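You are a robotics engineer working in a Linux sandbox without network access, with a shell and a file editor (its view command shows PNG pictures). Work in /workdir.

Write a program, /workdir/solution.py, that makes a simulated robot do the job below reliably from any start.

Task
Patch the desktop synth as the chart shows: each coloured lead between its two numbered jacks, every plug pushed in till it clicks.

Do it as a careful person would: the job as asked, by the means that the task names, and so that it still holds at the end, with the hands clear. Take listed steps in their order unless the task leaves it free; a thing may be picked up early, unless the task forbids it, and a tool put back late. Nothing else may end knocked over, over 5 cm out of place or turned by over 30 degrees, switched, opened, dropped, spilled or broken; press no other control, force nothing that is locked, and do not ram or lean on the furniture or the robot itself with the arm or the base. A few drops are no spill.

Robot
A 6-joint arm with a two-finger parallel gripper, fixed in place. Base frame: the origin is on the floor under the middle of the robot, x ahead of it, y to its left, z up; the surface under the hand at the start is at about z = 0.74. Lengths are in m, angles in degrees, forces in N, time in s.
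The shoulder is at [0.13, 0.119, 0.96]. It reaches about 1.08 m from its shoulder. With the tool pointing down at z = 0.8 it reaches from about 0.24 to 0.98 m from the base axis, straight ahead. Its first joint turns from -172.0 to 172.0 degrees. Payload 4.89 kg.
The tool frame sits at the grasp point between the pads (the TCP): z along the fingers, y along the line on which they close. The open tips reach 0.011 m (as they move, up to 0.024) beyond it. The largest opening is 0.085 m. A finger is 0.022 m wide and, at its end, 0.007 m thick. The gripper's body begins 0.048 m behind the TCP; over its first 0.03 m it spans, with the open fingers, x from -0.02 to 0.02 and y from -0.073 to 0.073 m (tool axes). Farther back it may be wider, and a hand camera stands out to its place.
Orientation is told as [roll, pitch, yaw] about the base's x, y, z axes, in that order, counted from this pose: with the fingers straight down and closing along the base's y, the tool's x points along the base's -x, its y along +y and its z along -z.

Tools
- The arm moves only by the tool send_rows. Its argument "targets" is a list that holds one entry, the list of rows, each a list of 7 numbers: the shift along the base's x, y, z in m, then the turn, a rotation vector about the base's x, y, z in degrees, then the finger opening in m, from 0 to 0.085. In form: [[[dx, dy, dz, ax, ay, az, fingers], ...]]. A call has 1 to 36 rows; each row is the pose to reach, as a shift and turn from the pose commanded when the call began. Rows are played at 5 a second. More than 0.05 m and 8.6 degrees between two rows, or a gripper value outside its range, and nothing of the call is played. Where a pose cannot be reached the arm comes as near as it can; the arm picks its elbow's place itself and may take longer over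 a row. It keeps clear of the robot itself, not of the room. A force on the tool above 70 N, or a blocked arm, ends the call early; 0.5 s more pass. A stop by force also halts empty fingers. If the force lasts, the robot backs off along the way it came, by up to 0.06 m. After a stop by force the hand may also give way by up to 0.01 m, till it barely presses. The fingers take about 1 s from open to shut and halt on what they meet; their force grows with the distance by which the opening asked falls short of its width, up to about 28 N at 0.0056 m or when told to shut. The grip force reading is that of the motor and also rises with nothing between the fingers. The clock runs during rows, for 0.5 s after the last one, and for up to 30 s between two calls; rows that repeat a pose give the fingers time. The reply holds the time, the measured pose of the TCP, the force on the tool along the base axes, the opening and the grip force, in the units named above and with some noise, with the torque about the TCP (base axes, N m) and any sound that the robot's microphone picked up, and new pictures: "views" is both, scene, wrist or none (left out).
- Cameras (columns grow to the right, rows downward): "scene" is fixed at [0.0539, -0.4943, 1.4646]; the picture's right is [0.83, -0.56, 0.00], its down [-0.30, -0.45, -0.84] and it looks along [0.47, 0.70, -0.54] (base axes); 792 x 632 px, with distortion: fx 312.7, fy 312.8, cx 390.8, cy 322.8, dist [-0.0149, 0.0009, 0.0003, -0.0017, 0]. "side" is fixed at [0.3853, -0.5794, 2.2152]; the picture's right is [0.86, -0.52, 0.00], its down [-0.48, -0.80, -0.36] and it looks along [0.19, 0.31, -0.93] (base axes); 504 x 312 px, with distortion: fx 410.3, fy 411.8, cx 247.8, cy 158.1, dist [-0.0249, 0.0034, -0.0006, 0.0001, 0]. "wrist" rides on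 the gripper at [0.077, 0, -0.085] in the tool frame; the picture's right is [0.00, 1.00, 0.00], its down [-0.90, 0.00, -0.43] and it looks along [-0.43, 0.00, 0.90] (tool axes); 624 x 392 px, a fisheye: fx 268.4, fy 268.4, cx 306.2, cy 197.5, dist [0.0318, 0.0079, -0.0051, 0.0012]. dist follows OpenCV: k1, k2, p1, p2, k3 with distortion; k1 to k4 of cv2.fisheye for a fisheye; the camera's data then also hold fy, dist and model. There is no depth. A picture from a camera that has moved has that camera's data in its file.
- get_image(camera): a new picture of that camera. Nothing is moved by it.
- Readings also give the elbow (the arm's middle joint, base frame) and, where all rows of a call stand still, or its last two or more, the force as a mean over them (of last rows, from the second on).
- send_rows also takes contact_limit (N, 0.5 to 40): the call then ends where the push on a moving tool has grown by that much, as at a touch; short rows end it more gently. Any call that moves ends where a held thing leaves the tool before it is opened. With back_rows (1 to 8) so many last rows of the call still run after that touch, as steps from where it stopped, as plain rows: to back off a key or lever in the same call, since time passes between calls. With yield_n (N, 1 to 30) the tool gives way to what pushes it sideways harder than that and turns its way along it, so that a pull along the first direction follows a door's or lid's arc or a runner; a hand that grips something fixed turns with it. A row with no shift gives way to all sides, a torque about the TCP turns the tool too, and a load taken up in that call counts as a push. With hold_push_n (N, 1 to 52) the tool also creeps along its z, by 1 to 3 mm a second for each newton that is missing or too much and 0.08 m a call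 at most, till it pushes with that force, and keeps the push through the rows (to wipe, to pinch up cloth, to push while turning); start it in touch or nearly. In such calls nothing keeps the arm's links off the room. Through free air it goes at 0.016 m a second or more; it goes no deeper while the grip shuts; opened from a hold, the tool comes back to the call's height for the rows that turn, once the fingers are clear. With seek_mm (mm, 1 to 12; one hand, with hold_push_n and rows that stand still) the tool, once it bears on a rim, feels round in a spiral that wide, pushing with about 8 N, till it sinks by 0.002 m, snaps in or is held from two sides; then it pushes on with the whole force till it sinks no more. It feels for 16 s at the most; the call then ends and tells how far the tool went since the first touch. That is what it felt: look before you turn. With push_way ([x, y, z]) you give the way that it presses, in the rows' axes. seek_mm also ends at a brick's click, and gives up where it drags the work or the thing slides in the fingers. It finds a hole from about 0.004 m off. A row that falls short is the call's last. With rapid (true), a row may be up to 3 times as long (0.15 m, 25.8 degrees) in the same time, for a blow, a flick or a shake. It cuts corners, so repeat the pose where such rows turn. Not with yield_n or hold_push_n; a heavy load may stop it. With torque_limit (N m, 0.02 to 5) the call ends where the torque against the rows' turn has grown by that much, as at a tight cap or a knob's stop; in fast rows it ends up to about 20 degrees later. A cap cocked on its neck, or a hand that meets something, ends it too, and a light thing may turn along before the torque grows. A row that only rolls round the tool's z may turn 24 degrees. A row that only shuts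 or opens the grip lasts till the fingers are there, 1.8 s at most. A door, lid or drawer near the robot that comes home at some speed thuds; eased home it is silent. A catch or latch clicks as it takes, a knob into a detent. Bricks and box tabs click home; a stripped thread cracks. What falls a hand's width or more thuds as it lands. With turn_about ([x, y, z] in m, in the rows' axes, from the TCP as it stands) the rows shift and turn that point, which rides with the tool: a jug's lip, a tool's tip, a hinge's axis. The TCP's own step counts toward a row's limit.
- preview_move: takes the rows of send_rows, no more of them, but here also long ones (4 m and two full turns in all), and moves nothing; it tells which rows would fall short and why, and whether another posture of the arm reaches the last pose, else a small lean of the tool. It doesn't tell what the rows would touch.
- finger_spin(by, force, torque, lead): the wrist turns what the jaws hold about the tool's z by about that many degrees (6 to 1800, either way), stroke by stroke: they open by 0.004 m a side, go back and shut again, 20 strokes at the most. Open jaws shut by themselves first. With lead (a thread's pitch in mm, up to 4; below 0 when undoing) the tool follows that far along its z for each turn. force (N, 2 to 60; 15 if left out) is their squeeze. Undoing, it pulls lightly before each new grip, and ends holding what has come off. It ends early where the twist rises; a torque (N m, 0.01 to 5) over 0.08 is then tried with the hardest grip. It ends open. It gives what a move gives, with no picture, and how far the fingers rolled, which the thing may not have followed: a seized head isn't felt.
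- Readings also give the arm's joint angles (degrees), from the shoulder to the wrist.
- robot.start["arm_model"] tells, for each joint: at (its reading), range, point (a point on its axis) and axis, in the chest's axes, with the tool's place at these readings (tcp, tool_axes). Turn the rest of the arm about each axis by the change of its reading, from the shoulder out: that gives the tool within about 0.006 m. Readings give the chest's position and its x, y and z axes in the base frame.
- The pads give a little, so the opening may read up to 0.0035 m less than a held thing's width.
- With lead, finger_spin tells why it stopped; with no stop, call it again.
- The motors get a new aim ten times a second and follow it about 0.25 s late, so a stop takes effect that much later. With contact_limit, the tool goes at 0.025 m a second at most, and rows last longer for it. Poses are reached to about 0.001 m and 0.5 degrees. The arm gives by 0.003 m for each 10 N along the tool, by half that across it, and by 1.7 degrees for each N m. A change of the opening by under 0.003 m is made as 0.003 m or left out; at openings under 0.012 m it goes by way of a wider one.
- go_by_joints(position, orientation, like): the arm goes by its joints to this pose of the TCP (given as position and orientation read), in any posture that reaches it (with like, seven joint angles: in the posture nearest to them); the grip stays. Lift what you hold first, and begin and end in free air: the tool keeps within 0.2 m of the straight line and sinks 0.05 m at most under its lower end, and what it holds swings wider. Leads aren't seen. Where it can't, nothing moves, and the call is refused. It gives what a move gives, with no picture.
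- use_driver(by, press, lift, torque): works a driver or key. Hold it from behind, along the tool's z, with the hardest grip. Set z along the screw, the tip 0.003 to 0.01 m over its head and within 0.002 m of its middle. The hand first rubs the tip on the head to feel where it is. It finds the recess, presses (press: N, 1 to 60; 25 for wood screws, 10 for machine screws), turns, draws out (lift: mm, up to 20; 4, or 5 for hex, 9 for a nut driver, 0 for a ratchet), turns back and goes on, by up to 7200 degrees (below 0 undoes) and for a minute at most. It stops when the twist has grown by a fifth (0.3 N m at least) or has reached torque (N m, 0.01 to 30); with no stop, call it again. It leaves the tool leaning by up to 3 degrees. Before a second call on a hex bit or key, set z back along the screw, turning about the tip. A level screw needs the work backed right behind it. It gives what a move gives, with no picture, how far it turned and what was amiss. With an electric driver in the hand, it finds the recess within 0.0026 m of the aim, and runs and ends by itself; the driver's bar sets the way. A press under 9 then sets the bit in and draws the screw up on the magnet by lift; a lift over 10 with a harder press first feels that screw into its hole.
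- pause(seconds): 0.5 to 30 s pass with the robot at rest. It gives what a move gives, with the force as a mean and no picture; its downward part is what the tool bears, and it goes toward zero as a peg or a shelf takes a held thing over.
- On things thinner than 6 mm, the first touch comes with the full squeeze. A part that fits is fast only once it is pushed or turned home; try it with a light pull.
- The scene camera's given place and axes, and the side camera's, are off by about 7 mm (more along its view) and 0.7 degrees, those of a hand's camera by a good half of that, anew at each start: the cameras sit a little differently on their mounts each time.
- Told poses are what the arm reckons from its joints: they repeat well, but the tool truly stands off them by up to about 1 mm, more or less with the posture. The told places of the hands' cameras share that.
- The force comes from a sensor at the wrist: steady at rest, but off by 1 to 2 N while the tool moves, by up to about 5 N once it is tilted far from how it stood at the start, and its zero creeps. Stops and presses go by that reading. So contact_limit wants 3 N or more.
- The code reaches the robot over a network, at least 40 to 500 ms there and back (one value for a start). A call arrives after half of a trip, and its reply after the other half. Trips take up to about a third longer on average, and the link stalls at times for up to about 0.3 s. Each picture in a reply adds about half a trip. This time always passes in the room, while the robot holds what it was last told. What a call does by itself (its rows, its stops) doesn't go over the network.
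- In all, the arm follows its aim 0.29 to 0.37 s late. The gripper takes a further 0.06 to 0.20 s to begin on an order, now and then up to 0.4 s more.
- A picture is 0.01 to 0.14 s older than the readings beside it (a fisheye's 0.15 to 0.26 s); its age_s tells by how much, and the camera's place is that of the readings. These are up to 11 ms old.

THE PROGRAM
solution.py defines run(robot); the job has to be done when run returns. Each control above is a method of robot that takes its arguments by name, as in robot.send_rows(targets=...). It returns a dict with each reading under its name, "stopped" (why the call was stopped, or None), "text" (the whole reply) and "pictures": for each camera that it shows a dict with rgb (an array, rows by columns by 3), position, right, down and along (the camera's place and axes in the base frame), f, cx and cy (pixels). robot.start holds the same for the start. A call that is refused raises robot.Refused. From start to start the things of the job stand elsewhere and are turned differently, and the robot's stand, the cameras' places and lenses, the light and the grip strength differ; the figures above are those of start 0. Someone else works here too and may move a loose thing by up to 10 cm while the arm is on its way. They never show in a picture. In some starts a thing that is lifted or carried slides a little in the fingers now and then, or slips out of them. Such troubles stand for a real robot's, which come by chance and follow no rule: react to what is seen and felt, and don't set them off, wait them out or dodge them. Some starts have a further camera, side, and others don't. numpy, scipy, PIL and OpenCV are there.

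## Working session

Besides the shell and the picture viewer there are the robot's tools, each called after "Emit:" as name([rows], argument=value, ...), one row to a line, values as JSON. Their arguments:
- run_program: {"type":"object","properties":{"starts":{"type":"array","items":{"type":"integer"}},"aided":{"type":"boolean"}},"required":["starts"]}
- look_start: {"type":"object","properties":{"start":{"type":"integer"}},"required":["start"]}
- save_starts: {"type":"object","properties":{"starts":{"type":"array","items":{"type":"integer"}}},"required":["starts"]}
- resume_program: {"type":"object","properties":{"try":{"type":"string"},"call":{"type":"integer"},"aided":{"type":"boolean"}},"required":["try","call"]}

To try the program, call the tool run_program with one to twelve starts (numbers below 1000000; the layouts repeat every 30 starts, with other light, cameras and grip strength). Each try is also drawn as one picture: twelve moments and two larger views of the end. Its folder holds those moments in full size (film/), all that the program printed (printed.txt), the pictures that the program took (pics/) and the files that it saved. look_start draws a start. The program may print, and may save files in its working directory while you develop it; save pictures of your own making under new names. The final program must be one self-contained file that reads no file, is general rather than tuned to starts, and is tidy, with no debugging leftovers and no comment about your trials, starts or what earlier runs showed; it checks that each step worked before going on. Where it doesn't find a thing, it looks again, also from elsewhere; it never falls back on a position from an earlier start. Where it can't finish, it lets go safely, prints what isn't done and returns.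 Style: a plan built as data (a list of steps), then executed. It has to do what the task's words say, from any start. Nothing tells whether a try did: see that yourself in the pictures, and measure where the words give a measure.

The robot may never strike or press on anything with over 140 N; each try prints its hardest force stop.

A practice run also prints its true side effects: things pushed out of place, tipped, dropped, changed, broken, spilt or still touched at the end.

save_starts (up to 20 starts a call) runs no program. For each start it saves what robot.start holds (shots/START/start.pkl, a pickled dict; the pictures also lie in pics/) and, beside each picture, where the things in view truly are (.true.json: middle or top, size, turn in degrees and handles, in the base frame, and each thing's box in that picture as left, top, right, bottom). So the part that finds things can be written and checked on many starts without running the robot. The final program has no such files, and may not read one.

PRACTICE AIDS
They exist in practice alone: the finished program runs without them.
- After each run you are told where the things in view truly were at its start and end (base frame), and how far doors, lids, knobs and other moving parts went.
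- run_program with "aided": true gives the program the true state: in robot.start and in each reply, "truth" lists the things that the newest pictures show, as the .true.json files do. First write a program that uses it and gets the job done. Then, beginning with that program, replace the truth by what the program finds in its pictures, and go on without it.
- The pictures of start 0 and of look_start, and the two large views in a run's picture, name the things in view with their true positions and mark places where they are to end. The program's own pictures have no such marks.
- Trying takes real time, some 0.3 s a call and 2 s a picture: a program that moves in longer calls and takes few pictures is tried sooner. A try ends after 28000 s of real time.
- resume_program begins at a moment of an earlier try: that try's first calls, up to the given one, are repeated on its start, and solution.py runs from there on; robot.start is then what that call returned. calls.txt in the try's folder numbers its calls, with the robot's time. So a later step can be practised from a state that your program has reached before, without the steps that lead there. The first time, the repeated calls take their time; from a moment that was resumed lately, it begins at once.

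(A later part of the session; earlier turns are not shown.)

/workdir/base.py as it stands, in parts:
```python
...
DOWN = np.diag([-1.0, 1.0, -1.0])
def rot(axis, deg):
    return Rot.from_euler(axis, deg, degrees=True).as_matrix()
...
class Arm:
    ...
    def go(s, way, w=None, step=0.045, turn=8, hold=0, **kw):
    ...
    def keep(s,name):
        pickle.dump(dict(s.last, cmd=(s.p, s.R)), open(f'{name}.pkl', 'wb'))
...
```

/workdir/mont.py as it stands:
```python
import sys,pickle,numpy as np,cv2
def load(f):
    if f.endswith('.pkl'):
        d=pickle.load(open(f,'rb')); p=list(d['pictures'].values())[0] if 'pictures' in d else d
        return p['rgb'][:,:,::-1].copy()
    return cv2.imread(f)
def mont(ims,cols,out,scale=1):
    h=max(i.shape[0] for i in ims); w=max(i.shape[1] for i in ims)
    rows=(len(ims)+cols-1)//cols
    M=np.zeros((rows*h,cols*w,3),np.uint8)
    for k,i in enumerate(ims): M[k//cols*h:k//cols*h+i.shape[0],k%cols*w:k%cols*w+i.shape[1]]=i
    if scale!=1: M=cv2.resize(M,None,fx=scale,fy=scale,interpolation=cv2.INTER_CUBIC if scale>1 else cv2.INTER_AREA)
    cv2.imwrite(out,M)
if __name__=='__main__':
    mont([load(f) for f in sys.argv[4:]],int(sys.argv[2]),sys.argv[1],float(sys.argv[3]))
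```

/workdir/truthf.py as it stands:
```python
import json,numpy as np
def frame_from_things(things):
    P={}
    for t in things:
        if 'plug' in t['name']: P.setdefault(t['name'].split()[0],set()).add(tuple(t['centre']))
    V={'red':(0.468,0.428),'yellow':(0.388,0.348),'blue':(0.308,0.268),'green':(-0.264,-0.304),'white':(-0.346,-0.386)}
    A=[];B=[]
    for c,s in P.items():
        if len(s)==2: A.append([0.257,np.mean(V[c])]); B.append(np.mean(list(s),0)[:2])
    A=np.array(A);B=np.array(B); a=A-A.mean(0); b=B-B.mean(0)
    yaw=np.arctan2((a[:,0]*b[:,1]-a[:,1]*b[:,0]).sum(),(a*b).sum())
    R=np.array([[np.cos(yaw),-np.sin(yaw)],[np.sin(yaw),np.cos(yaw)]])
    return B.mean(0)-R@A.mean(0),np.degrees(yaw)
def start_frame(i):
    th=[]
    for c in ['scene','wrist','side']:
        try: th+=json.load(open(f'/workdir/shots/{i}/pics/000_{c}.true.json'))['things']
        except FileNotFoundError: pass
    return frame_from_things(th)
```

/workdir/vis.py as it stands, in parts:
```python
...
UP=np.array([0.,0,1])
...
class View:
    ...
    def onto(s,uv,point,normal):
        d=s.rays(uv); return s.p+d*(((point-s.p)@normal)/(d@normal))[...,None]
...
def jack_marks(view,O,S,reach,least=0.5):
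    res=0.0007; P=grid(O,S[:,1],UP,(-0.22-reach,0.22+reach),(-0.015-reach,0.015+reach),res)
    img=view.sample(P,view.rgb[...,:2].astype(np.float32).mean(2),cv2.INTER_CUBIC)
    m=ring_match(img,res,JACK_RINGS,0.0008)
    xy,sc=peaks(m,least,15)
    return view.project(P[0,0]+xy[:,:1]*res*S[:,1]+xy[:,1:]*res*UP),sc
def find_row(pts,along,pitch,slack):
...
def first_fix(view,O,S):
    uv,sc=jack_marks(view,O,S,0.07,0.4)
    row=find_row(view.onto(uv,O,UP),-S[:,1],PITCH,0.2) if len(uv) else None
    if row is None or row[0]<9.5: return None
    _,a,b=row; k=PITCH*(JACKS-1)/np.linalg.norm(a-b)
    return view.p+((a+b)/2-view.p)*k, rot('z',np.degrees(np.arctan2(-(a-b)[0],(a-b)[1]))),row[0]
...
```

View /workdir/v/a.png

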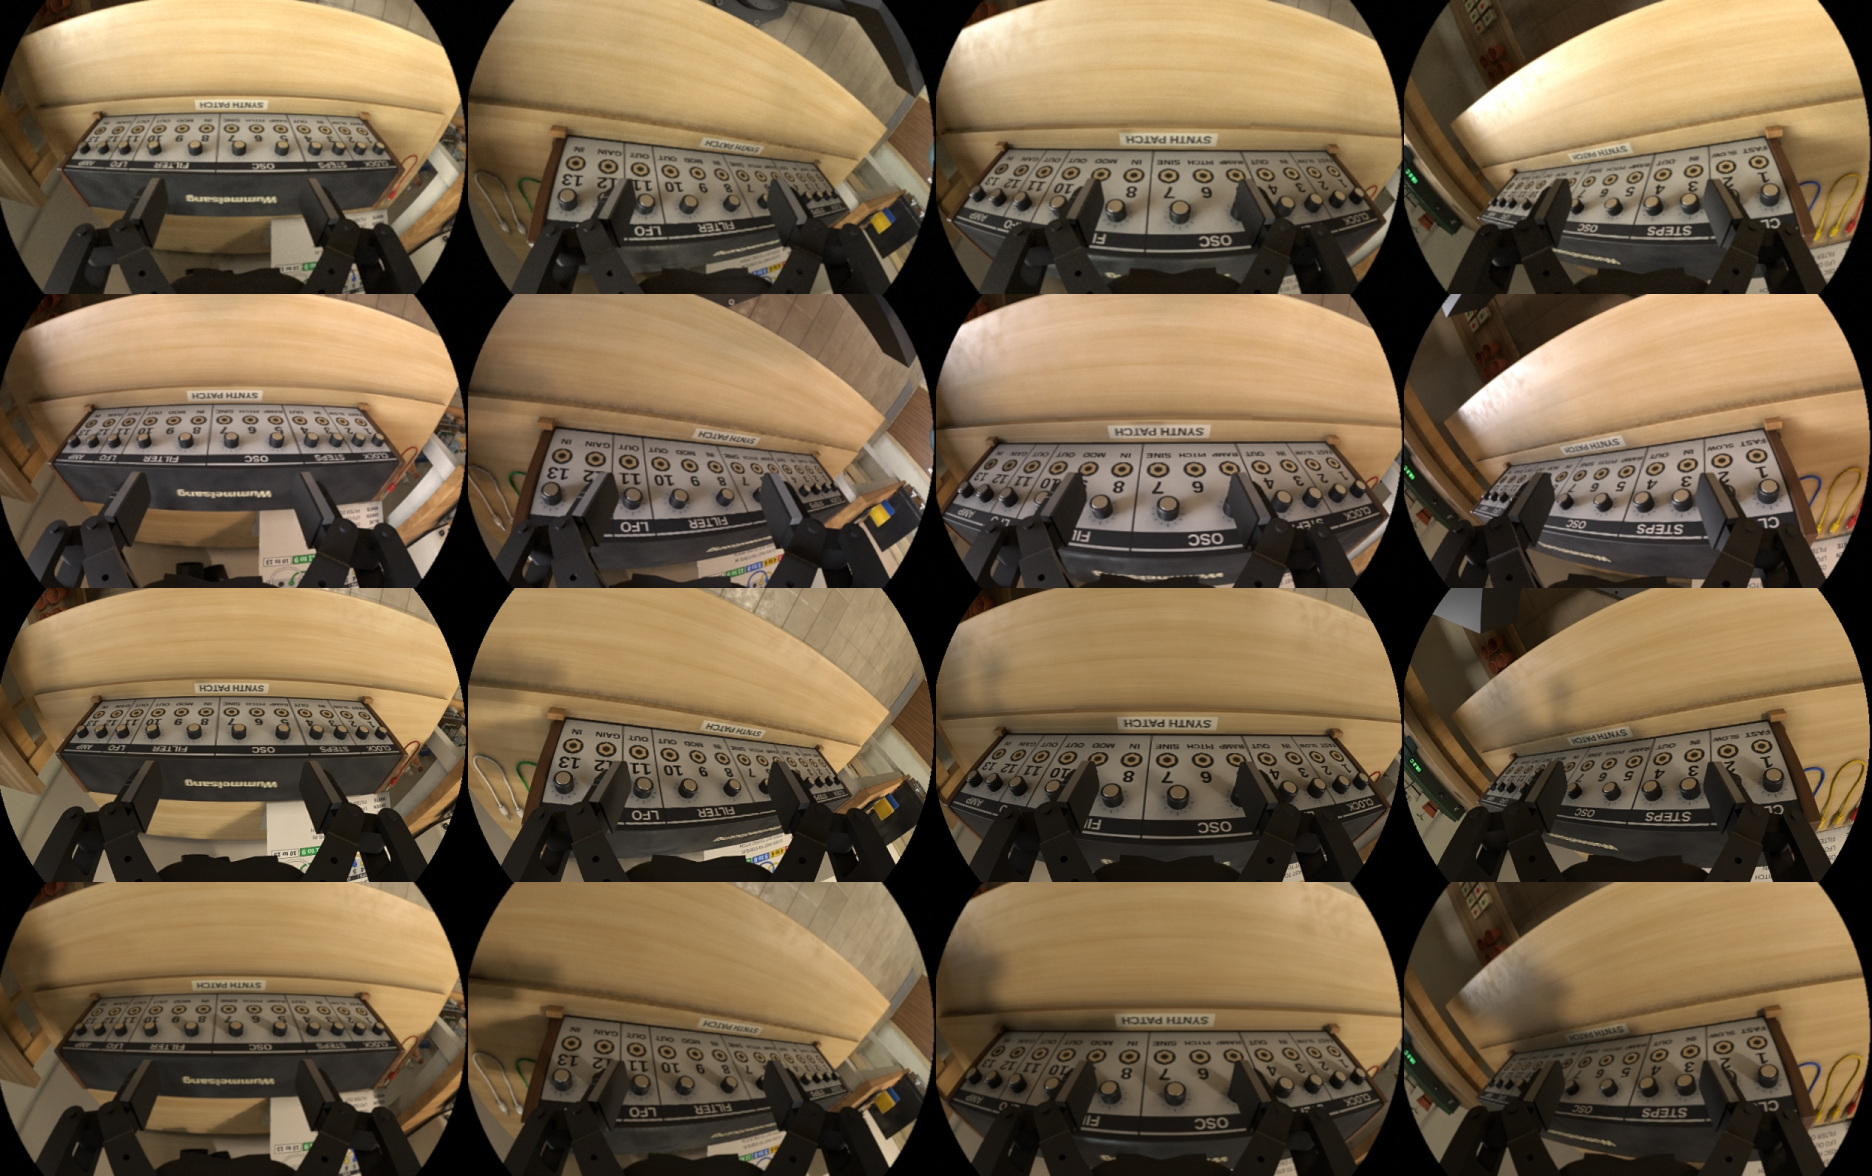

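```bash
cd /workdir; python3 - <<'E'
s=open('vis.py').read()
s=s.replace('''    uv,sc=jack_marks(view,O,S,0.07,0.4)
    row=find_row(view.onto(uv,O,UP),-S[:,1],PITCH,0.2) if len(uv) else None
''','''    uv=np.concatenate([jack_marks(view,O+d*S[:,0],S,0.07,0.5)[0] for d in (-0.036,-0.018,0,0.018,0.036)])
    row=find_row(view.onto(uv,O,UP),-S[:,1],PITCH,0.2) if len(uv) else None
''')
open('vis.py','w').write(s)
E
python3 t_cal.py
```

```text
1 first [ 0.01  3.23 -3.94] 12.934402143345704 0.2752647399902344
    [-1.43  0.56 -1.96] [-0.13 -0.06 -0.2 ] [-0.16  0.99 -1.79] -0.09520682926105695 [13, 12, 13, 10] 0.05975052271181827 [ 0.05 -0.11  0.04  0.07 -0.04 -0.01 -0.2   0.23 -0.03  0.06 -0.06  0.  ] 0.47698283195495605
9 first [-8.67 -9.02  3.13] 12.73905127046128 0.28122901916503906
    [7.32 2.04 7.83] [-0.46 -0.01  0.44] [-0.42 -0.42 -0.44] -0.3414013763320058 [13, 13, 13, 10] 0.06295053685524508 [ 0.02 -0.06  0.09 -0.01 -0.01 -0.11 -0.1   0.06 -0.07  0.1   0.    0.1 ] 0.5078961849212646
11 first [-1.85  8.61 -3.27] 12.049322307518104 0.26018762588500977
    [1.81 5.05 3.07] [-0.5  -0.62 -0.17] [ 1.26  1.06 -1.09] -0.040429272072820766 [13, 12, 13, 11] 0.06805405303028848 [ 0.12 -0.15  0.09 -0.1   0.   -0.16  0.    0.22  0.01 -0.02 -0.05  0.06] 0.46081972122192383
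17 first [-3.82 -0.69 -2.62] 12.924482017098242 0.2582113742828369
    [3.61 2.97 0.41] [-0.01 -0.31  0.03] [-1.37  1.09 -0.99] -0.0613691753361144 [13, 12, 13, 9] 0.06982372525310547 [ 0.1  -0.15  0.07  0.1   0.02  0.11 -0.11  0.05 -0.02 -0.09  0.07 -0.16] 0.4476747512817383
```

View /workdir/v/a.png

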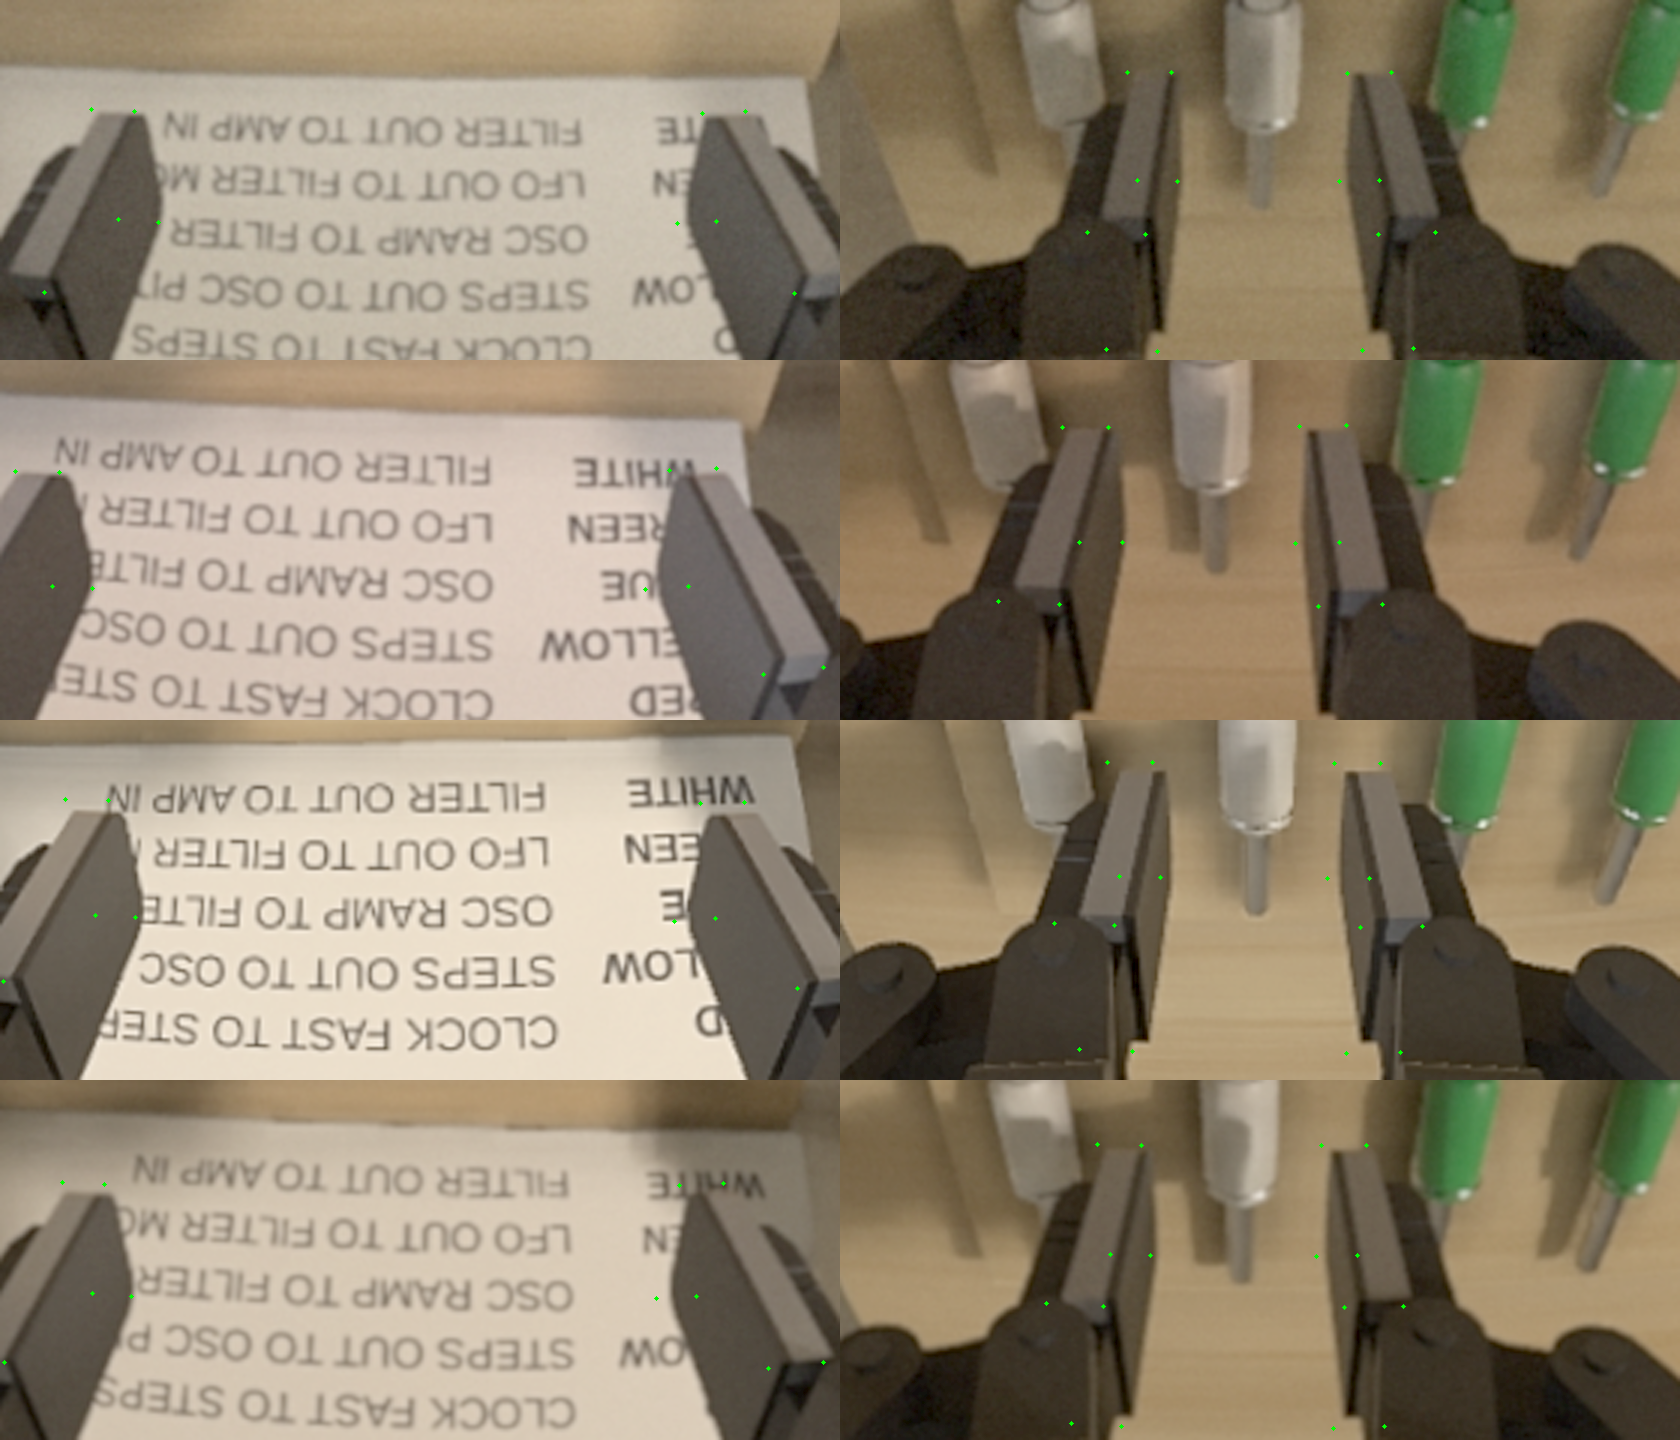

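```bash
cd /workdir; tail -14 runs/006_start0/calls.txt | head -9; cat base.py > solution.py; cat >> solution.py <<'E'
def run(robot):
    a = Arm(robot); a.w=0.0
    log=open('log.txt','w')
    def st(r,tag):
        tr=[(t['centre'],t['yaw'],t['tilt']) for t in r.get('truth',[]) if t['name']=='red synth plug' and t['centre'][2]>0.78]
        print(tag,r['t'],r['position'],r['orientation'],r.get('mean force',r['wrist_force']),r['width'],'STOP' if r['stopped'] else '',r.get('heard',''),tr,file=log,flush=True)
    import builtins; global show; show=lambda *a:None
    R=a.R.copy(); st(robot.start,'start')
    x0=0.457
    for dy,dz in [(0,-0.002),(0,-0.003),(0,-0.001),(0,-0.004),(0.001,-0.002),(-0.001,-0.002),(0.002,-0.002),(-0.002,-0.002),(0,0),(0,-0.005)]:
        p=np.array([x0,0.014+dy,0.8182+dz])
        st(a.go([(p,R)],hold=1),f'at {dy} {dz}')
        st(a.go([(p+[0.008,0,0],R)],step=0.001,contact_limit=4,hold=2),'   poke')
        st(a.go([(p,R)]),'   back')
    p=np.array([x0,0.014,0.8162])
    st(a.go([(p,R)],hold=1,views='wrist'),'at'); a.keep('a')
    st(a.go([(p+[0.02,0,0],R)],step=0.003,contact_limit=15,hold=3),'in 20')
    for d in (0.025,0.028,0.030,0.031,0.032,0.033,0.034,0.035,0.036):
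        st(a.go([(p+[d,0,0],R)],hold=3),f'in {d}')
    st(a.go([(p+[0.033,0,0],R)],hold=3,views='wrist'),'rest'); a.keep('b')
    for d in (0.032,0.031,0.030,0.029):
        st(a.go([(p+[d,0,0],R)],hold=3),f'out {d}')
    st(a.go([(p+[0.035,0,0],R)],hold=3),f'in')
    st(a.go([(p+[0.033,0,0],R)],hold=2),f'rest')
    st(a.go([(a.p,R)],w=0.024,hold=2,views='wrist'),f'open'); a.keep('c')
    st(a.go([(a.p+[-0.005,0,0.02],R),(a.p+[-0.03,0,0.04],R)],hold=2,views='wrist'),f'up'); a.keep('d')
    for y,t in ((-0.122,10),(-0.258,10),(-0.36,10),(-0.36,5),(-0.139,5)):
        R=rot('y',-t)@DOWN
        pad=np.array([0.48,y,0.80])
        st(a.go([(a.p+[-0.02,0,0.02],R),(pad-0.0195*R[:,2]+[-0.02,0,0.02],R),(pad-0.0195*R[:,2],R)],w=0.014,hold=2),f'knob {y} {t}')
        r=a.go([(a.p+[0.025,0,0],R)],step=0.002,contact_limit=3)
        st(r,f'   pad centre from panel {0.512-(np.array(r["position"])+0.0195*R[:,2])[0]:.4f}')
    a.go([(a.p+[-0.03,0,0.05],R)])
E
```

```text
28 39.1 s get_image
29 39.5 s get_image
30 39.9 s get_image
31 42.0 s send_rows
32 42.2 s get_image
33 42.6 s get_image
34 43.0 s get_image
35 46.8 s send_rows
36 48.5 s send_rows
```

```bash
cd /workdir && ls && ls runs && cat solution.py && cat runs/006_start0/calls.txt | head -60
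```

```text
base.py
cam.py
mont.py
pics
runs
shots
solution.py
start0
summ.py
summ.txt
t_cal.py
t_coarse.py
truthf.py
v
vis.py
002_start1
004_start0
005_start0
006_start0
007_start1
007_start11
007_start17
007_start9
import numpy as np, cv2, pickle
from scipy.spatial.transform import Rotation as Rot
DOWN = np.diag([-1.0, 1.0, -1.0])
def rot(axis, deg):
    return Rot.from_euler(axis, deg, degrees=True).as_matrix()
def tool_axes(o):
    return Rot.from_euler('xyz', o, degrees=True).as_matrix() @ DOWN
def show(r,tag=''):
    t=r['text'].split('\n'); print(tag,' | '.join(l for l in t if not l.startswith(('joints','elbow','chest','wrist_torque'))))
class Arm:
    def __init__(s, robot):
        s.robot = robot; s.last = robot.start
        s.p = np.array(robot.start['position'], float); s.R = tool_axes(robot.start['orientation']); s.w = min(0.085, robot.start['width'])
    def go(s, way, w=None, step=0.045, turn=8, hold=0, **kw):
        w = s.w if w is None else w
        poses=[]; p0,R0=s.p,s.R
        for p,R in way:
            p=np.array(p,float); R=R0 if R is None else R
            rv = Rot.from_matrix(R @ R0.T).as_rotvec(degrees=True)
            n = int(max(1, np.ceil(np.linalg.norm(p-p0) / step), np.ceil(np.linalg.norm(rv) / turn)))
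            poses+=[(p0+(p-p0)*k/n, Rot.from_rotvec(rv*k/n,degrees=True).as_matrix()@R0) for k in range(1,n+1)]
            p0,R0=p,R
        poses+=[(p0,R0)]*hold
        while poses:
            part,poses=poses[:36],poses[36:]
            rows=[[*map(float,p-s.p),*map(float,Rot.from_matrix(R@s.R.T).as_rotvec(degrees=True)),float(w)] for p,R in part]
            r = s.last = s.robot.send_rows(targets=[rows], **kw)
            s.w = w
            if r['stopped'] or 'out of reach' in r['text']:
                show(r,'STOP')
                s.p = np.array(r['position']); s.R = tool_axes(r['orientation']); return r
            s.p,s.R=part[-1]
        return r
    def keep(s,name):
        pickle.dump(dict(s.last, cmd=(s.p, s.R)), open(f'{name}.pkl', 'wb'))
def frame_from_things(things):
    P={}
    for t in things:
        if 'plug' in t['name']: P.setdefault(t['name'].split()[0],set()).add(tuple(t['centre']))
    V={'red':(0.468,0.428),'yellow':(0.388,0.348),'blue':(0.308,0.268),'green':(-0.264,-0.304),'white':(-0.346,-0.386)}
    A=[];B=[]
    for c,s in P.items():
        if len(s)==2: A.append([0.257,np.mean(V[c])]); B.append(np.mean(list(s),0)[:2])
    A=np.array(A);B=np.array(B); a=A-A.mean(0); b=B-B.mean(0)
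    yaw=np.arctan2((a[:,0]*b[:,1]-a[:,1]*b[:,0]).sum(),(a*b).sum())
    R=np.array([[np.cos(yaw),-np.sin(yaw)],[np.sin(yaw),np.cos(yaw)]])
    return B.mean(0)-R@A.mean(0),np.degrees(yaw)
def run(robot):
    a = Arm(robot); a.w=0.0
    log=open('log.txt','w')
    def st(r,tag):
        tr=[(t['centre'],t['yaw'],t['tilt']) for t in r.get('truth',[]) if t['name']=='red synth plug' and t['centre'][2]>0.78]
        print(tag,r['t'],r['position'],r['orientation'],r.get('mean force',r['wrist_force']),r['width'],'STOP' if r['stopped'] else '',r.get('heard',''),tr,file=log,flush=True)
    import builtins; global show; show=lambda *a:None
    R=a.R.copy(); st(robot.start,'start')
    x0=0.457
    for dy,dz in [(0,-0.002),(0,-0.003),(0,-0.001),(0,-0.004),(0.001,-0.002),(-0.001,-0.002),(0.002,-0.002),(-0.002,-0.002),(0,0),(0,-0.005)]:
        p=np.array([x0,0.014+dy,0.8182+dz])
        st(a.go([(p,R)],hold=1),f'at {dy} {dz}')
        st(a.go([(p+[0.008,0,0],R)],step=0.001,contact_limit=4,hold=2),'   poke')
        st(a.go([(p,R)]),'   back')
    p=np.array([x0,0.014,0.8162])
    st(a.go([(p,R)],hold=1,views='wrist'),'at'); a.keep('a')
    st(a.go([(p+[0.02,0,0],R)],step=0.003,contact_limit=15,hold=3),'in 20')
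    for d in (0.025,0.028,0.030,0.031,0.032,0.033,0.034,0.035,0.036):
        st(a.go([(p+[d,0,0],R)],hold=3),f'in {d}')
    st(a.go([(p+[0.033,0,0],R)],hold=3,views='wrist'),'rest'); a.keep('b')
    for d in (0.032,0.031,0.030,0.029):
        st(a.go([(p+[d,0,0],R)],hold=3),f'out {d}')
    st(a.go([(p+[0.035,0,0],R)],hold=3),f'in')
    st(a.go([(p+[0.033,0,0],R)],hold=2),f'rest')
    st(a.go([(a.p,R)],w=0.024,hold=2,views='wrist'),f'open'); a.keep('c')
    st(a.go([(a.p+[-0.005,0,0.02],R),(a.p+[-0.03,0,0.04],R)],hold=2,views='wrist'),f'up'); a.keep('d')
    for y,t in ((-0.122,10),(-0.258,10),(-0.36,10),(-0.36,5),(-0.139,5)):
        R=rot('y',-t)@DOWN
        pad=np.array([0.48,y,0.80])
        st(a.go([(a.p+[-0.02,0,0.02],R),(pad-0.0195*R[:,2]+[-0.02,0,0.02],R),(pad-0.0195*R[:,2],R)],w=0.014,hold=2),f'knob {y} {t}')
        r=a.go([(a.p+[0.025,0,0],R)],step=0.002,contact_limit=3)
        st(r,f'   pad centre from panel {0.512-(np.array(r["position"])+0.0195*R[:,2])[0]:.4f}')
    a.go([(a.p+[-0.03,0,0.05],R)])
1 3.9 s send_rows
2 7.1 s send_rows
3 7.4 s get_image
4 9.2 s send_rows
5 11.9 s send_rows
6 13.6 s send_rows
7 15.7 s send_rows
8 16.0 s get_image
9 18.1 s send_rows
10 18.3 s get_image
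11 21.4 s send_rows
12 21.7 s get_image
13 22.1 s get_image
14 22.5 s get_image
15 26.3 s send_rows
16 26.5 s get_image
17 26.9 s get_image
18 27.4 s get_image
19 30.4 s send_rows
20 30.6 s get_image
21 31.0 s get_image
22 31.4 s get_image
23 33.8 s send_rows
24 34.1 s get_image
25 34.6 s get_image
26 35.0 s get_image
27 38.8 s send_rows
28 39.1 s get_image
29 39.5 s get_image
30 39.9 s get_image
31 42.0 s send_rows
32 42.2 s get_image
33 42.6 s get_image
34 43.0 s get_image
35 46.8 s send_rows
36 48.5 s send_rows
37 48.8 s get_image
38 56.2 s send_rows
39 57.9 s send_rows
40 58.2 s get_image
41 58.6 s get_image
```

```bash
cd /workdir && cat vis.py && cat t_cal.py && cat t_coarse.py && cat truthf.py && cat mont.py
```

```text
import numpy as np, cv2, pickle
from scipy.optimize import least_squares
from scipy.spatial.transform import Rotation as Rot
JACKS=13; PITCH=0.034
UP=np.array([0.,0,1])
def rot(axis, deg):
    return Rot.from_euler(axis, deg, degrees=True).as_matrix()
class View:
    def __init__(s,pic,fix=np.zeros(6)):
        s.pic=pic; s.rgb=pic['rgb']; s.fisheye=pic.get('model')=='fisheye'
        s.told=Rot.from_matrix(np.stack([pic['right'],pic['down'],pic['along']],1)).as_matrix()
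        s.k=np.asarray(pic['dist'],float); s.f=np.array([pic['f'],pic['fy']]); s.c=np.array([pic['cx'],pic['cy']])
        s.mend(fix)
    def mend(s,fix):
        s.p=np.asarray(s.pic['position'],float)+s.told@fix[:3]; s.R=s.told@Rot.from_rotvec(fix[3:]).as_matrix(); return s
    def project(s,P):
        d=(np.asarray(P,float)-s.p)@s.R; k=s.k
        r=np.hypot(d[...,0],d[...,1])+1e-12; t=np.arctan2(r,d[...,2])
        if s.fisheye:
            q=t*t; g=t*(1+q*(k[0]+q*(k[1]+q*(k[2]+q*k[3]))))
        else:
            t=np.tan(np.minimum(t,1.2)); q=t*t; g=t*(1+q*(k[0]+q*(k[1]+q*k[4])))
        return d[...,:2]*(g/r)[...,None]*s.f+s.c
    def rays(s,uv):
        d=(np.asarray(uv,float)-s.c)/s.f; k=s.k; r=np.hypot(d[...,0],d[...,1])+1e-12; t=r
        for _ in range(6):
            q=t*t; t=r/(1+q*(k[0]+q*(k[1]+q*(k[2]+q*k[3]))))
        return np.concatenate([d*(np.sin(t)/r)[...,None],np.cos(t)[...,None]],-1)@s.R.T
    def onto(s,uv,point,normal):
        d=s.rays(uv); return s.p+d*(((point-s.p)@normal)/(d@normal))[...,None]
    def sample(s,P,img=None,how=cv2.INTER_LINEAR):
        m=s.project(P).astype(np.float32)
        return cv2.remap(s.rgb if img is None else img,m[...,0],m[...,1],how)
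def grid(o,a,b,ra,rb,res):
    A,B=np.meshgrid(np.arange(ra[0],ra[1],res),np.arange(rb[0],rb[1],res))
    return o+A[...,None]*a+B[...,None]*b
def peaks(m,least,size):
    ys,xs=np.nonzero((m>=cv2.dilate(m,np.ones((size,size),np.uint8)))&(m>least))
    k=(ys>0)&(xs>0)&(ys<m.shape[0]-1)&(xs<m.shape[1]-1); ys,xs=ys[k],xs[k]
    def top(a,b,c): return 0.5*(a-c)/np.minimum(a-2*b+c,-1e-9)
    return np.stack([xs+top(m[ys,xs-1],m[ys,xs],m[ys,xs+1]),ys+top(m[ys-1,xs],m[ys,xs],m[ys+1,xs])],1),m[ys,xs]
def ring_match(img,res,rings,blur):
    n=int(rings[-1][0]/res); g=np.arange(-n,n+1)*res; r=np.hypot(*np.meshgrid(g,g))
    T=np.full(r.shape,rings[-1][1],np.float32)
    for rad,val in rings[::-1]: T+=(val-T)*np.clip((rad-r)/res+0.5,0,1)
    T=cv2.GaussianBlur(T,(0,0),blur/res); W=(r<=rings[-1][0]).astype(np.float32); W/=W.sum()
    T=T-(T*W).sum(); F=lambda im,k: cv2.filter2D(im,-1,k)
    var=np.maximum(F(img*img,W)-F(img,W)**2,0)+4
    return F(img,T*W)/np.sqrt(var*(T*T*W).sum())
JACK_RINGS=[(0.0036,0.1),(0.0079,0.8),(0.0105,0.2),(0.0125,1.0)]
def jack_marks(view,O,S,reach,least=0.5):
    res=0.0007; P=grid(O,S[:,1],UP,(-0.22-reach,0.22+reach),(-0.015-reach,0.015+reach),res)
    img=view.sample(P,view.rgb[...,:2].astype(np.float32).mean(2),cv2.INTER_CUBIC)
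    m=ring_match(img,res,JACK_RINGS,0.0008)
    xy,sc=peaks(m,least,15)
    return view.project(P[0,0]+xy[:,:1]*res*S[:,1]+xy[:,1:]*res*UP),sc
def find_row(pts,along,pitch,slack):
    best=None; k=np.linspace(0,1,JACKS)[:,None]
    for a in pts:
        d=pts-a; L=np.linalg.norm(d,axis=1)
        for b in pts[(np.abs(L/(JACKS-1)/pitch-1)<slack)&(d@along>0.96*L)]:
            e=np.linalg.norm((a+k*(b-a))[:,None]-pts,axis=2)/pitch
            sc=np.clip(1-(e.min(1)/0.15)**2,0,1).sum()
            if best is None or sc>best[0]: best=(sc,a,b)
    return best
def jack_places(O,S): return O+((JACKS-1)/2-np.arange(JACKS))[:,None]*PITCH*S[:,1]
def first_fix(view,O,S):
    uv=np.concatenate([jack_marks(view,O+d*S[:,0],S,0.07,0.5)[0] for d in (-0.036,-0.018,0,0.018,0.036)])
    row=find_row(view.onto(uv,O,UP),-S[:,1],PITCH,0.2) if len(uv) else None
    if row is None or row[0]<9.5: return None
    _,a,b=row; k=PITCH*(JACKS-1)/np.linalg.norm(a-b)
    return view.p+((a+b)/2-view.p)*k, rot('z',np.degrees(np.arctan2(-(a-b)[0],(a-b)[1]))),row[0]
def match_jacks(view,O,S,tol):
    uv,sc=jack_marks(view,O,S,tol,0.6); J=jack_places(O,S)
    if not len(uv): return np.zeros(0,int),uv
    e=np.linalg.norm(J[:,None]-view.onto(uv,O,S[:,0]),axis=2); ok=e.min(1)<tol
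    return np.nonzero(ok)[0],uv[e.argmin(1)[ok]]
def calibrate(views,O,S,fix,tols=(0.014,0.004)):
    x=np.r_[fix,O,np.arctan2(S[1,0],S[0,0]),np.zeros(3*len(views))]
    for tol in tols:
        seen=[match_jacks(v.mend(x[:6]),x[6:9],rot('z',np.degrees(x[9])),tol) for v in views]
        def err(x):
            J=jack_places(x[6:9],rot('z',np.degrees(x[9])))
            return np.concatenate([(v.mend(x[:6]).project(J[i]+d)-uv).ravel()/0.2 for v,(i,uv),d in zip(views,seen,x[10:].reshape(-1,3))]+[x[:3]/0.004,x[3:6]/0.007,x[10:]/0.0002])
        r=least_squares(err,x,loss='soft_l1',f_scale=2,x_scale=0.001); x=r.x
    n=sum(len(i) for i,_ in seen)
    return x[:6],x[6:9],rot('z',np.degrees(x[9])),[len(i) for i,_ in seen],np.sqrt(np.mean(r.fun[:2*n]**2))*0.2,x[10:]
def LP(f):
    d=pickle.load(open(f,'rb')); return d['pictures']['wrist']
from vis import *
from truthf import *
from base import tool_axes
import time
np.set_printoptions(precision=2,suppress=True,linewidth=200)
ims=[]
for i in (1,9,11,17):
    o,yaw=start_frame(i); O=np.r_[o,0.8]; S=rot('z',yaw)
    V=[View(LP(f'runs/007_start{i}/p{k}.pkl')) for k in range(4)]
    t=time.time()
    O1,S1,sc=first_fix(V[0],O+[0.015,-0.02,0.0],rot('z',yaw+3))
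    print(i,'first',(O1-O)*1000,sc,time.time()-t)
    fix,O2,S2,n,rms,d=calibrate(V,O1,S1,np.zeros(6))
    print('   ',fix[:3]*1000,np.degrees(fix[3:]),(O2-O)*1000,np.degrees(np.arctan2(S2[1,0],S2[0,0]))-yaw,n,rms,d*1000,time.time()-t)
    pickle.dump((fix,O2,S2),open(f'runs/007_start{i}/cal.pkl','wb'))
    for nm in ('l','h'):
      r=pickle.load(open(f'runs/007_start{i}/{nm}.pkl','rb')); v=View(r['pictures']['wrist'],fix); R=tool_axes(r['orientation']); w=r['width']
      im=cv2.resize(v.rgb[200:320,170:450],None,fx=3,fy=3,interpolation=cv2.INTER_CUBIC)
      im=(255*(im/255.)**0.6).astype(np.uint8)
      tip=0.011 if w>0.08 else 0.0233
      for sy in (1,-1):
        for sx in (1,-1):
          for dy in (0,0.007):
            for dz in (0,0.0375):
              uv=v.project(np.array(r['position'])+R@[sx*0.011,sy*(w/2+dy),tip-dz]); q=(uv-[170,200]+.5)*3-.5
              cv2.circle(im,tuple(int(round(a)) for a in q),2,(0,255,0),-1)
      ims.append(im[:,:,::-1])
from mont import mont
mont(ims,2,'v/a.png')
from cam import *
from truthf import *
import time,sys,glob
def seen(pic,P):
    uv=project(pic,P); h,w=pic['rgb'].shape[:2]; d=P-pic['position']
    c=(d@pic['along'])/np.linalg.norm(d,axis=-1)
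    ok=(uv[...,0]>=1)&(uv[...,0]<=w-2)&(uv[...,1]>=1)&(uv[...,1]<=h-2)&(c>0.42)
    return uv.astype(np.float32),ok
def finger_mask(pic):
    h,w=pic['rgb'].shape[:2]; m=np.zeros((h,w),np.uint8)
    for s in (1,-1):
        q=np.array([(-85,25),(-135,25),(-185,95),(-235,100),(-290,200),(-110,200),(-125,140),(-85,85)])*[s,1]+[pic['cx'],pic['cy']]
        cv2.fillPoly(m,[q.astype(np.int32)],1)
    m[int(pic['cy']+150):]=1
    return m
def guesses(pics,top=0.887):
    res=0.008; n=300
    g=(np.arange(n)-(n-1)/2)*res; X,Y=np.meshgrid(g,g)
    P=np.stack([X,Y,np.full_like(X,top)],-1)
    layers=[]
    for pic in pics:
        uv,ok=seen(pic,P)
        red=np.log(cv2.GaussianBlur(pic['rgb'][...,0].astype(np.float32),(0,0),1.0)+12)
        F=cv2.remap(red,uv[...,0],uv[...,1],cv2.INTER_LINEAR)
        if pic['model']=='fisheye': ok&=cv2.remap(finger_mask(pic),uv[...,0],uv[...,1],cv2.INTER_NEAREST)==0
        layers.append(np.dstack([F*ok,F*F*ok,ok]).astype(np.float32))
    out=[]
    for ang in range(-180,180,3):
        c,s=np.cos(np.radians(ang)),np.sin(np.radians(ang))
        us=np.arange(0.2,1.0,res); vs=np.arange(-0.85,0.85,res)
        M=np.array([[c,-s,(c*us[0]-s*vs[0])/res+(n-1)/2],[s,c,(s*us[0]+c*vs[0])/res+(n-1)/2]])
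        tot=0
        for Ly in layers:
            W=cv2.warpAffine(Ly,M,(len(us),len(vs)),flags=cv2.INTER_LINEAR|cv2.WARP_INVERSE_MAP)
            def box(w,h):
                B=cv2.blur(W,(w,h)); k=np.maximum(B[...,2],1e-3); m=B[...,0]/k
                return m,np.sqrt(np.maximum(B[...,1]/k-m*m,0)),B[...,2]
            mi,si,ki=box(9,11); mo,_,ko=box(3,11); me,_,ke=box(9,3)
            sc=0
            for j in (-22,-11,0,11,22):
                sh=lambda A,du,dv: np.roll(A,(-dv,-du),(0,1))
                inner,spread,k=sh(mi,0,j),sh(si,0,j),sh(ki,0,j)
                a=np.minimum(sh(mo,8,j),sh(mo,-9,j)+0.3)
                kk=k*np.minimum(sh(ko,8,j),sh(ko,-9,j))
                sc=sc+kk*np.clip(a-inner-spread*(j!=0)-0.2,-0.4,0.8)
                if abs(j)==22: sc=sc+k*sh(ke,0,int(np.sign(j)*32))*np.clip(sh(me,0,int(np.sign(j)*32))-inner-spread-0.2,-0.4,0.6)
            tot=tot+np.maximum(sc,0)
        tot[np.abs(vs)>0.55]=0; tot[:,:12]=0; tot[:,-12:]=0
        iv,iu=np.unravel_index(np.argmax(tot),tot.shape)
        u,v=us[iu]-0.043,vs[iv]
        out.append((float(tot[iv,iu]),np.array([c*u-s*v,s*u+c*v]),ang))
    out.sort(key=lambda t:-t[0]); keep=[]
    for o in out:
        if all(np.linalg.norm(o[1]-k[1])>0.12 for k in keep): keep.append(o)
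    return keep[:3]
if __name__=='__main__':
  for i in sorted(int(d.split('/')[1]) for d in glob.glob('shots/*')):
    s=pickle.load(open(f'shots/{i}/start.pkl','rb')); o,yaw=start_frame(i); t=time.time()
    line=f"{i} {o.round(3)} {yaw:.1f} f={s['pictures']['wrist']['f']} {np.round(s['pictures']['wrist']['position']-np.array(s['position']),3)}"
    for pics in (list(s['pictures'].values()),[s['pictures']['wrist'],s['pictures']['scene']]):
        g=guesses(pics); line+=f" | {g[0][0]:.1f} {((g[0][1]-o)*1000).round()} {g[0][2]-yaw:.0f} 2nd {g[1][0]:.1f}"
    print(line,round(time.time()-t,2))
import json,numpy as np
def frame_from_things(things):
    P={}
    for t in things:
        if 'plug' in t['name']: P.setdefault(t['name'].split()[0],set()).add(tuple(t['centre']))
    V={'red':(0.468,0.428),'yellow':(0.388,0.348),'blue':(0.308,0.268),'green':(-0.264,-0.304),'white':(-0.346,-0.386)}
    A=[];B=[]
    for c,s in P.items():
        if len(s)==2: A.append([0.257,np.mean(V[c])]); B.append(np.mean(list(s),0)[:2])
    A=np.array(A);B=np.array(B); a=A-A.mean(0); b=B-B.mean(0)
    yaw=np.arctan2((a[:,0]*b[:,1]-a[:,1]*b[:,0]).sum(),(a*b).sum())
    R=np.array([[np.cos(yaw),-np.sin(yaw)],[np.sin(yaw),np.cos(yaw)]])
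    return B.mean(0)-R@A.mean(0),np.degrees(yaw)
def start_frame(i):
    th=[]
    for c in ['scene','wrist','side']:
        try: th+=json.load(open(f'/workdir/shots/{i}/pics/000_{c}.true.json'))['things']
        except FileNotFoundError: pass
    return frame_from_things(th)
import sys,pickle,numpy as np,cv2
def load(f):
    if f.endswith('.pkl'):
        d=pickle.load(open(f,'rb')); p=list(d['pictures'].values())[0] if 'pictures' in d else d
        return p['rgb'][:,:,::-1].copy()
    return cv2.imread(f)
def mont(ims,cols,out,scale=1):
    h=max(i.shape[0] for i in ims); w=max(i.shape[1] for i in ims)
    rows=(len(ims)+cols-1)//cols
    M=np.zeros((rows*h,cols*w,3),np.uint8)
    for k,i in enumerate(ims): M[k//cols*h:k//cols*h+i.shape[0],k%cols*w:k%cols*w+i.shape[1]]=i
    if scale!=1: M=cv2.resize(M,None,fx=scale,fy=scale,interpolation=cv2.INTER_CUBIC if scale>1 else cv2.INTER_AREA)
    cv2.imwrite(out,M)
if __name__=='__main__':
    mont([load(f) for f in sys.argv[4:]],int(sys.argv[2]),sys.argv[1],float(sys.argv[3]))
```

Emit:
resume_program(try="006_start0", call=34, aided=true)

```text
start 0: the program ran to its end; ended at 151 s after 61 calls; force stops 0; side effects: none; picture: runs/008_start0/film.png
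truly, at the start (base frame, m): red synth lead middle [0.666, 0.258, 0.758]; red synth plug middle [0.769, 0.278, 0.762], turned -90.0 degrees; red synth plug middle [0.769, 0.238, 0.762], turned -90.0 degrees; yellow synth lead middle [0.666, 0.178, 0.758]; yellow synth plug middle [0.769, 0.198, 0.762], turned -90.0 degrees; yellow synth plug middle [0.769, 0.158, 0.762], turned -90.0 degrees; blue synth lead middle [0.666, 0.099, 0.758]; blue synth plug middle [0.769, 0.118, 0.762], turned -90.0 degrees; blue synth plug middle [0.769, 0.078, 0.762], turned -90.0 degrees; green synth lead middle [0.665, -0.474, 0.758]; green synth plug middle [0.769, -0.454, 0.762], turned -90.0 degrees; green synth plug middle [0.769, -0.494, 0.762], turned -90.0 degrees; white synth lead middle [0.665, -0.556, 0.758]; white synth plug middle [0.769, -0.536, 0.762], turned -90.0 degrees; white synth plug middle [0.769, -0.576, 0.762], turned -90.0 degrees; desktop synth middle [0.55, -0.19, 0.821], turned -90.0 degrees
truly, at the end (base frame, m): red synth lead middle [0.376, 0.024, 0.758]; red synth plug middle [0.371, 0.148, 0.746], turned -21.0 degrees; red synth plug middle [0.505, 0.014, 0.8], turned -90.0 degrees; yellow synth lead middle [0.667, 0.178, 0.758]; yellow synth plug middle [0.77, 0.198, 0.762], turned -90.0 degrees; yellow synth plug middle [0.77, 0.158, 0.762], turned -90.0 degrees; blue synth lead middle [0.666, 0.099, 0.758]; blue synth plug middle [0.77, 0.118, 0.762], turned -90.0 degrees; blue synth plug middle [0.769, 0.078, 0.762], turned -90.0 degrees; green synth lead middle [0.665, -0.474, 0.758]; green synth plug middle [0.769, -0.454, 0.762], turned -90.0 degrees; green synth plug middle [0.769, -0.495, 0.762], turned -90.0 degrees; white synth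 lead middle [0.665, -0.556, 0.758]; white synth plug middle [0.769, -0.536, 0.762], turned -90.0 degrees; white synth plug middle [0.769, -0.576, 0.762], turned -90.0 degrees; desktop synth middle [0.551, -0.19, 0.821], turned -90.0 degrees
truly, parts that move: kitchen scale tare button slides from 0 (shut) to 2 (open) mm: -0 at the start, -0 to -0 on the way, -0 at the end
```

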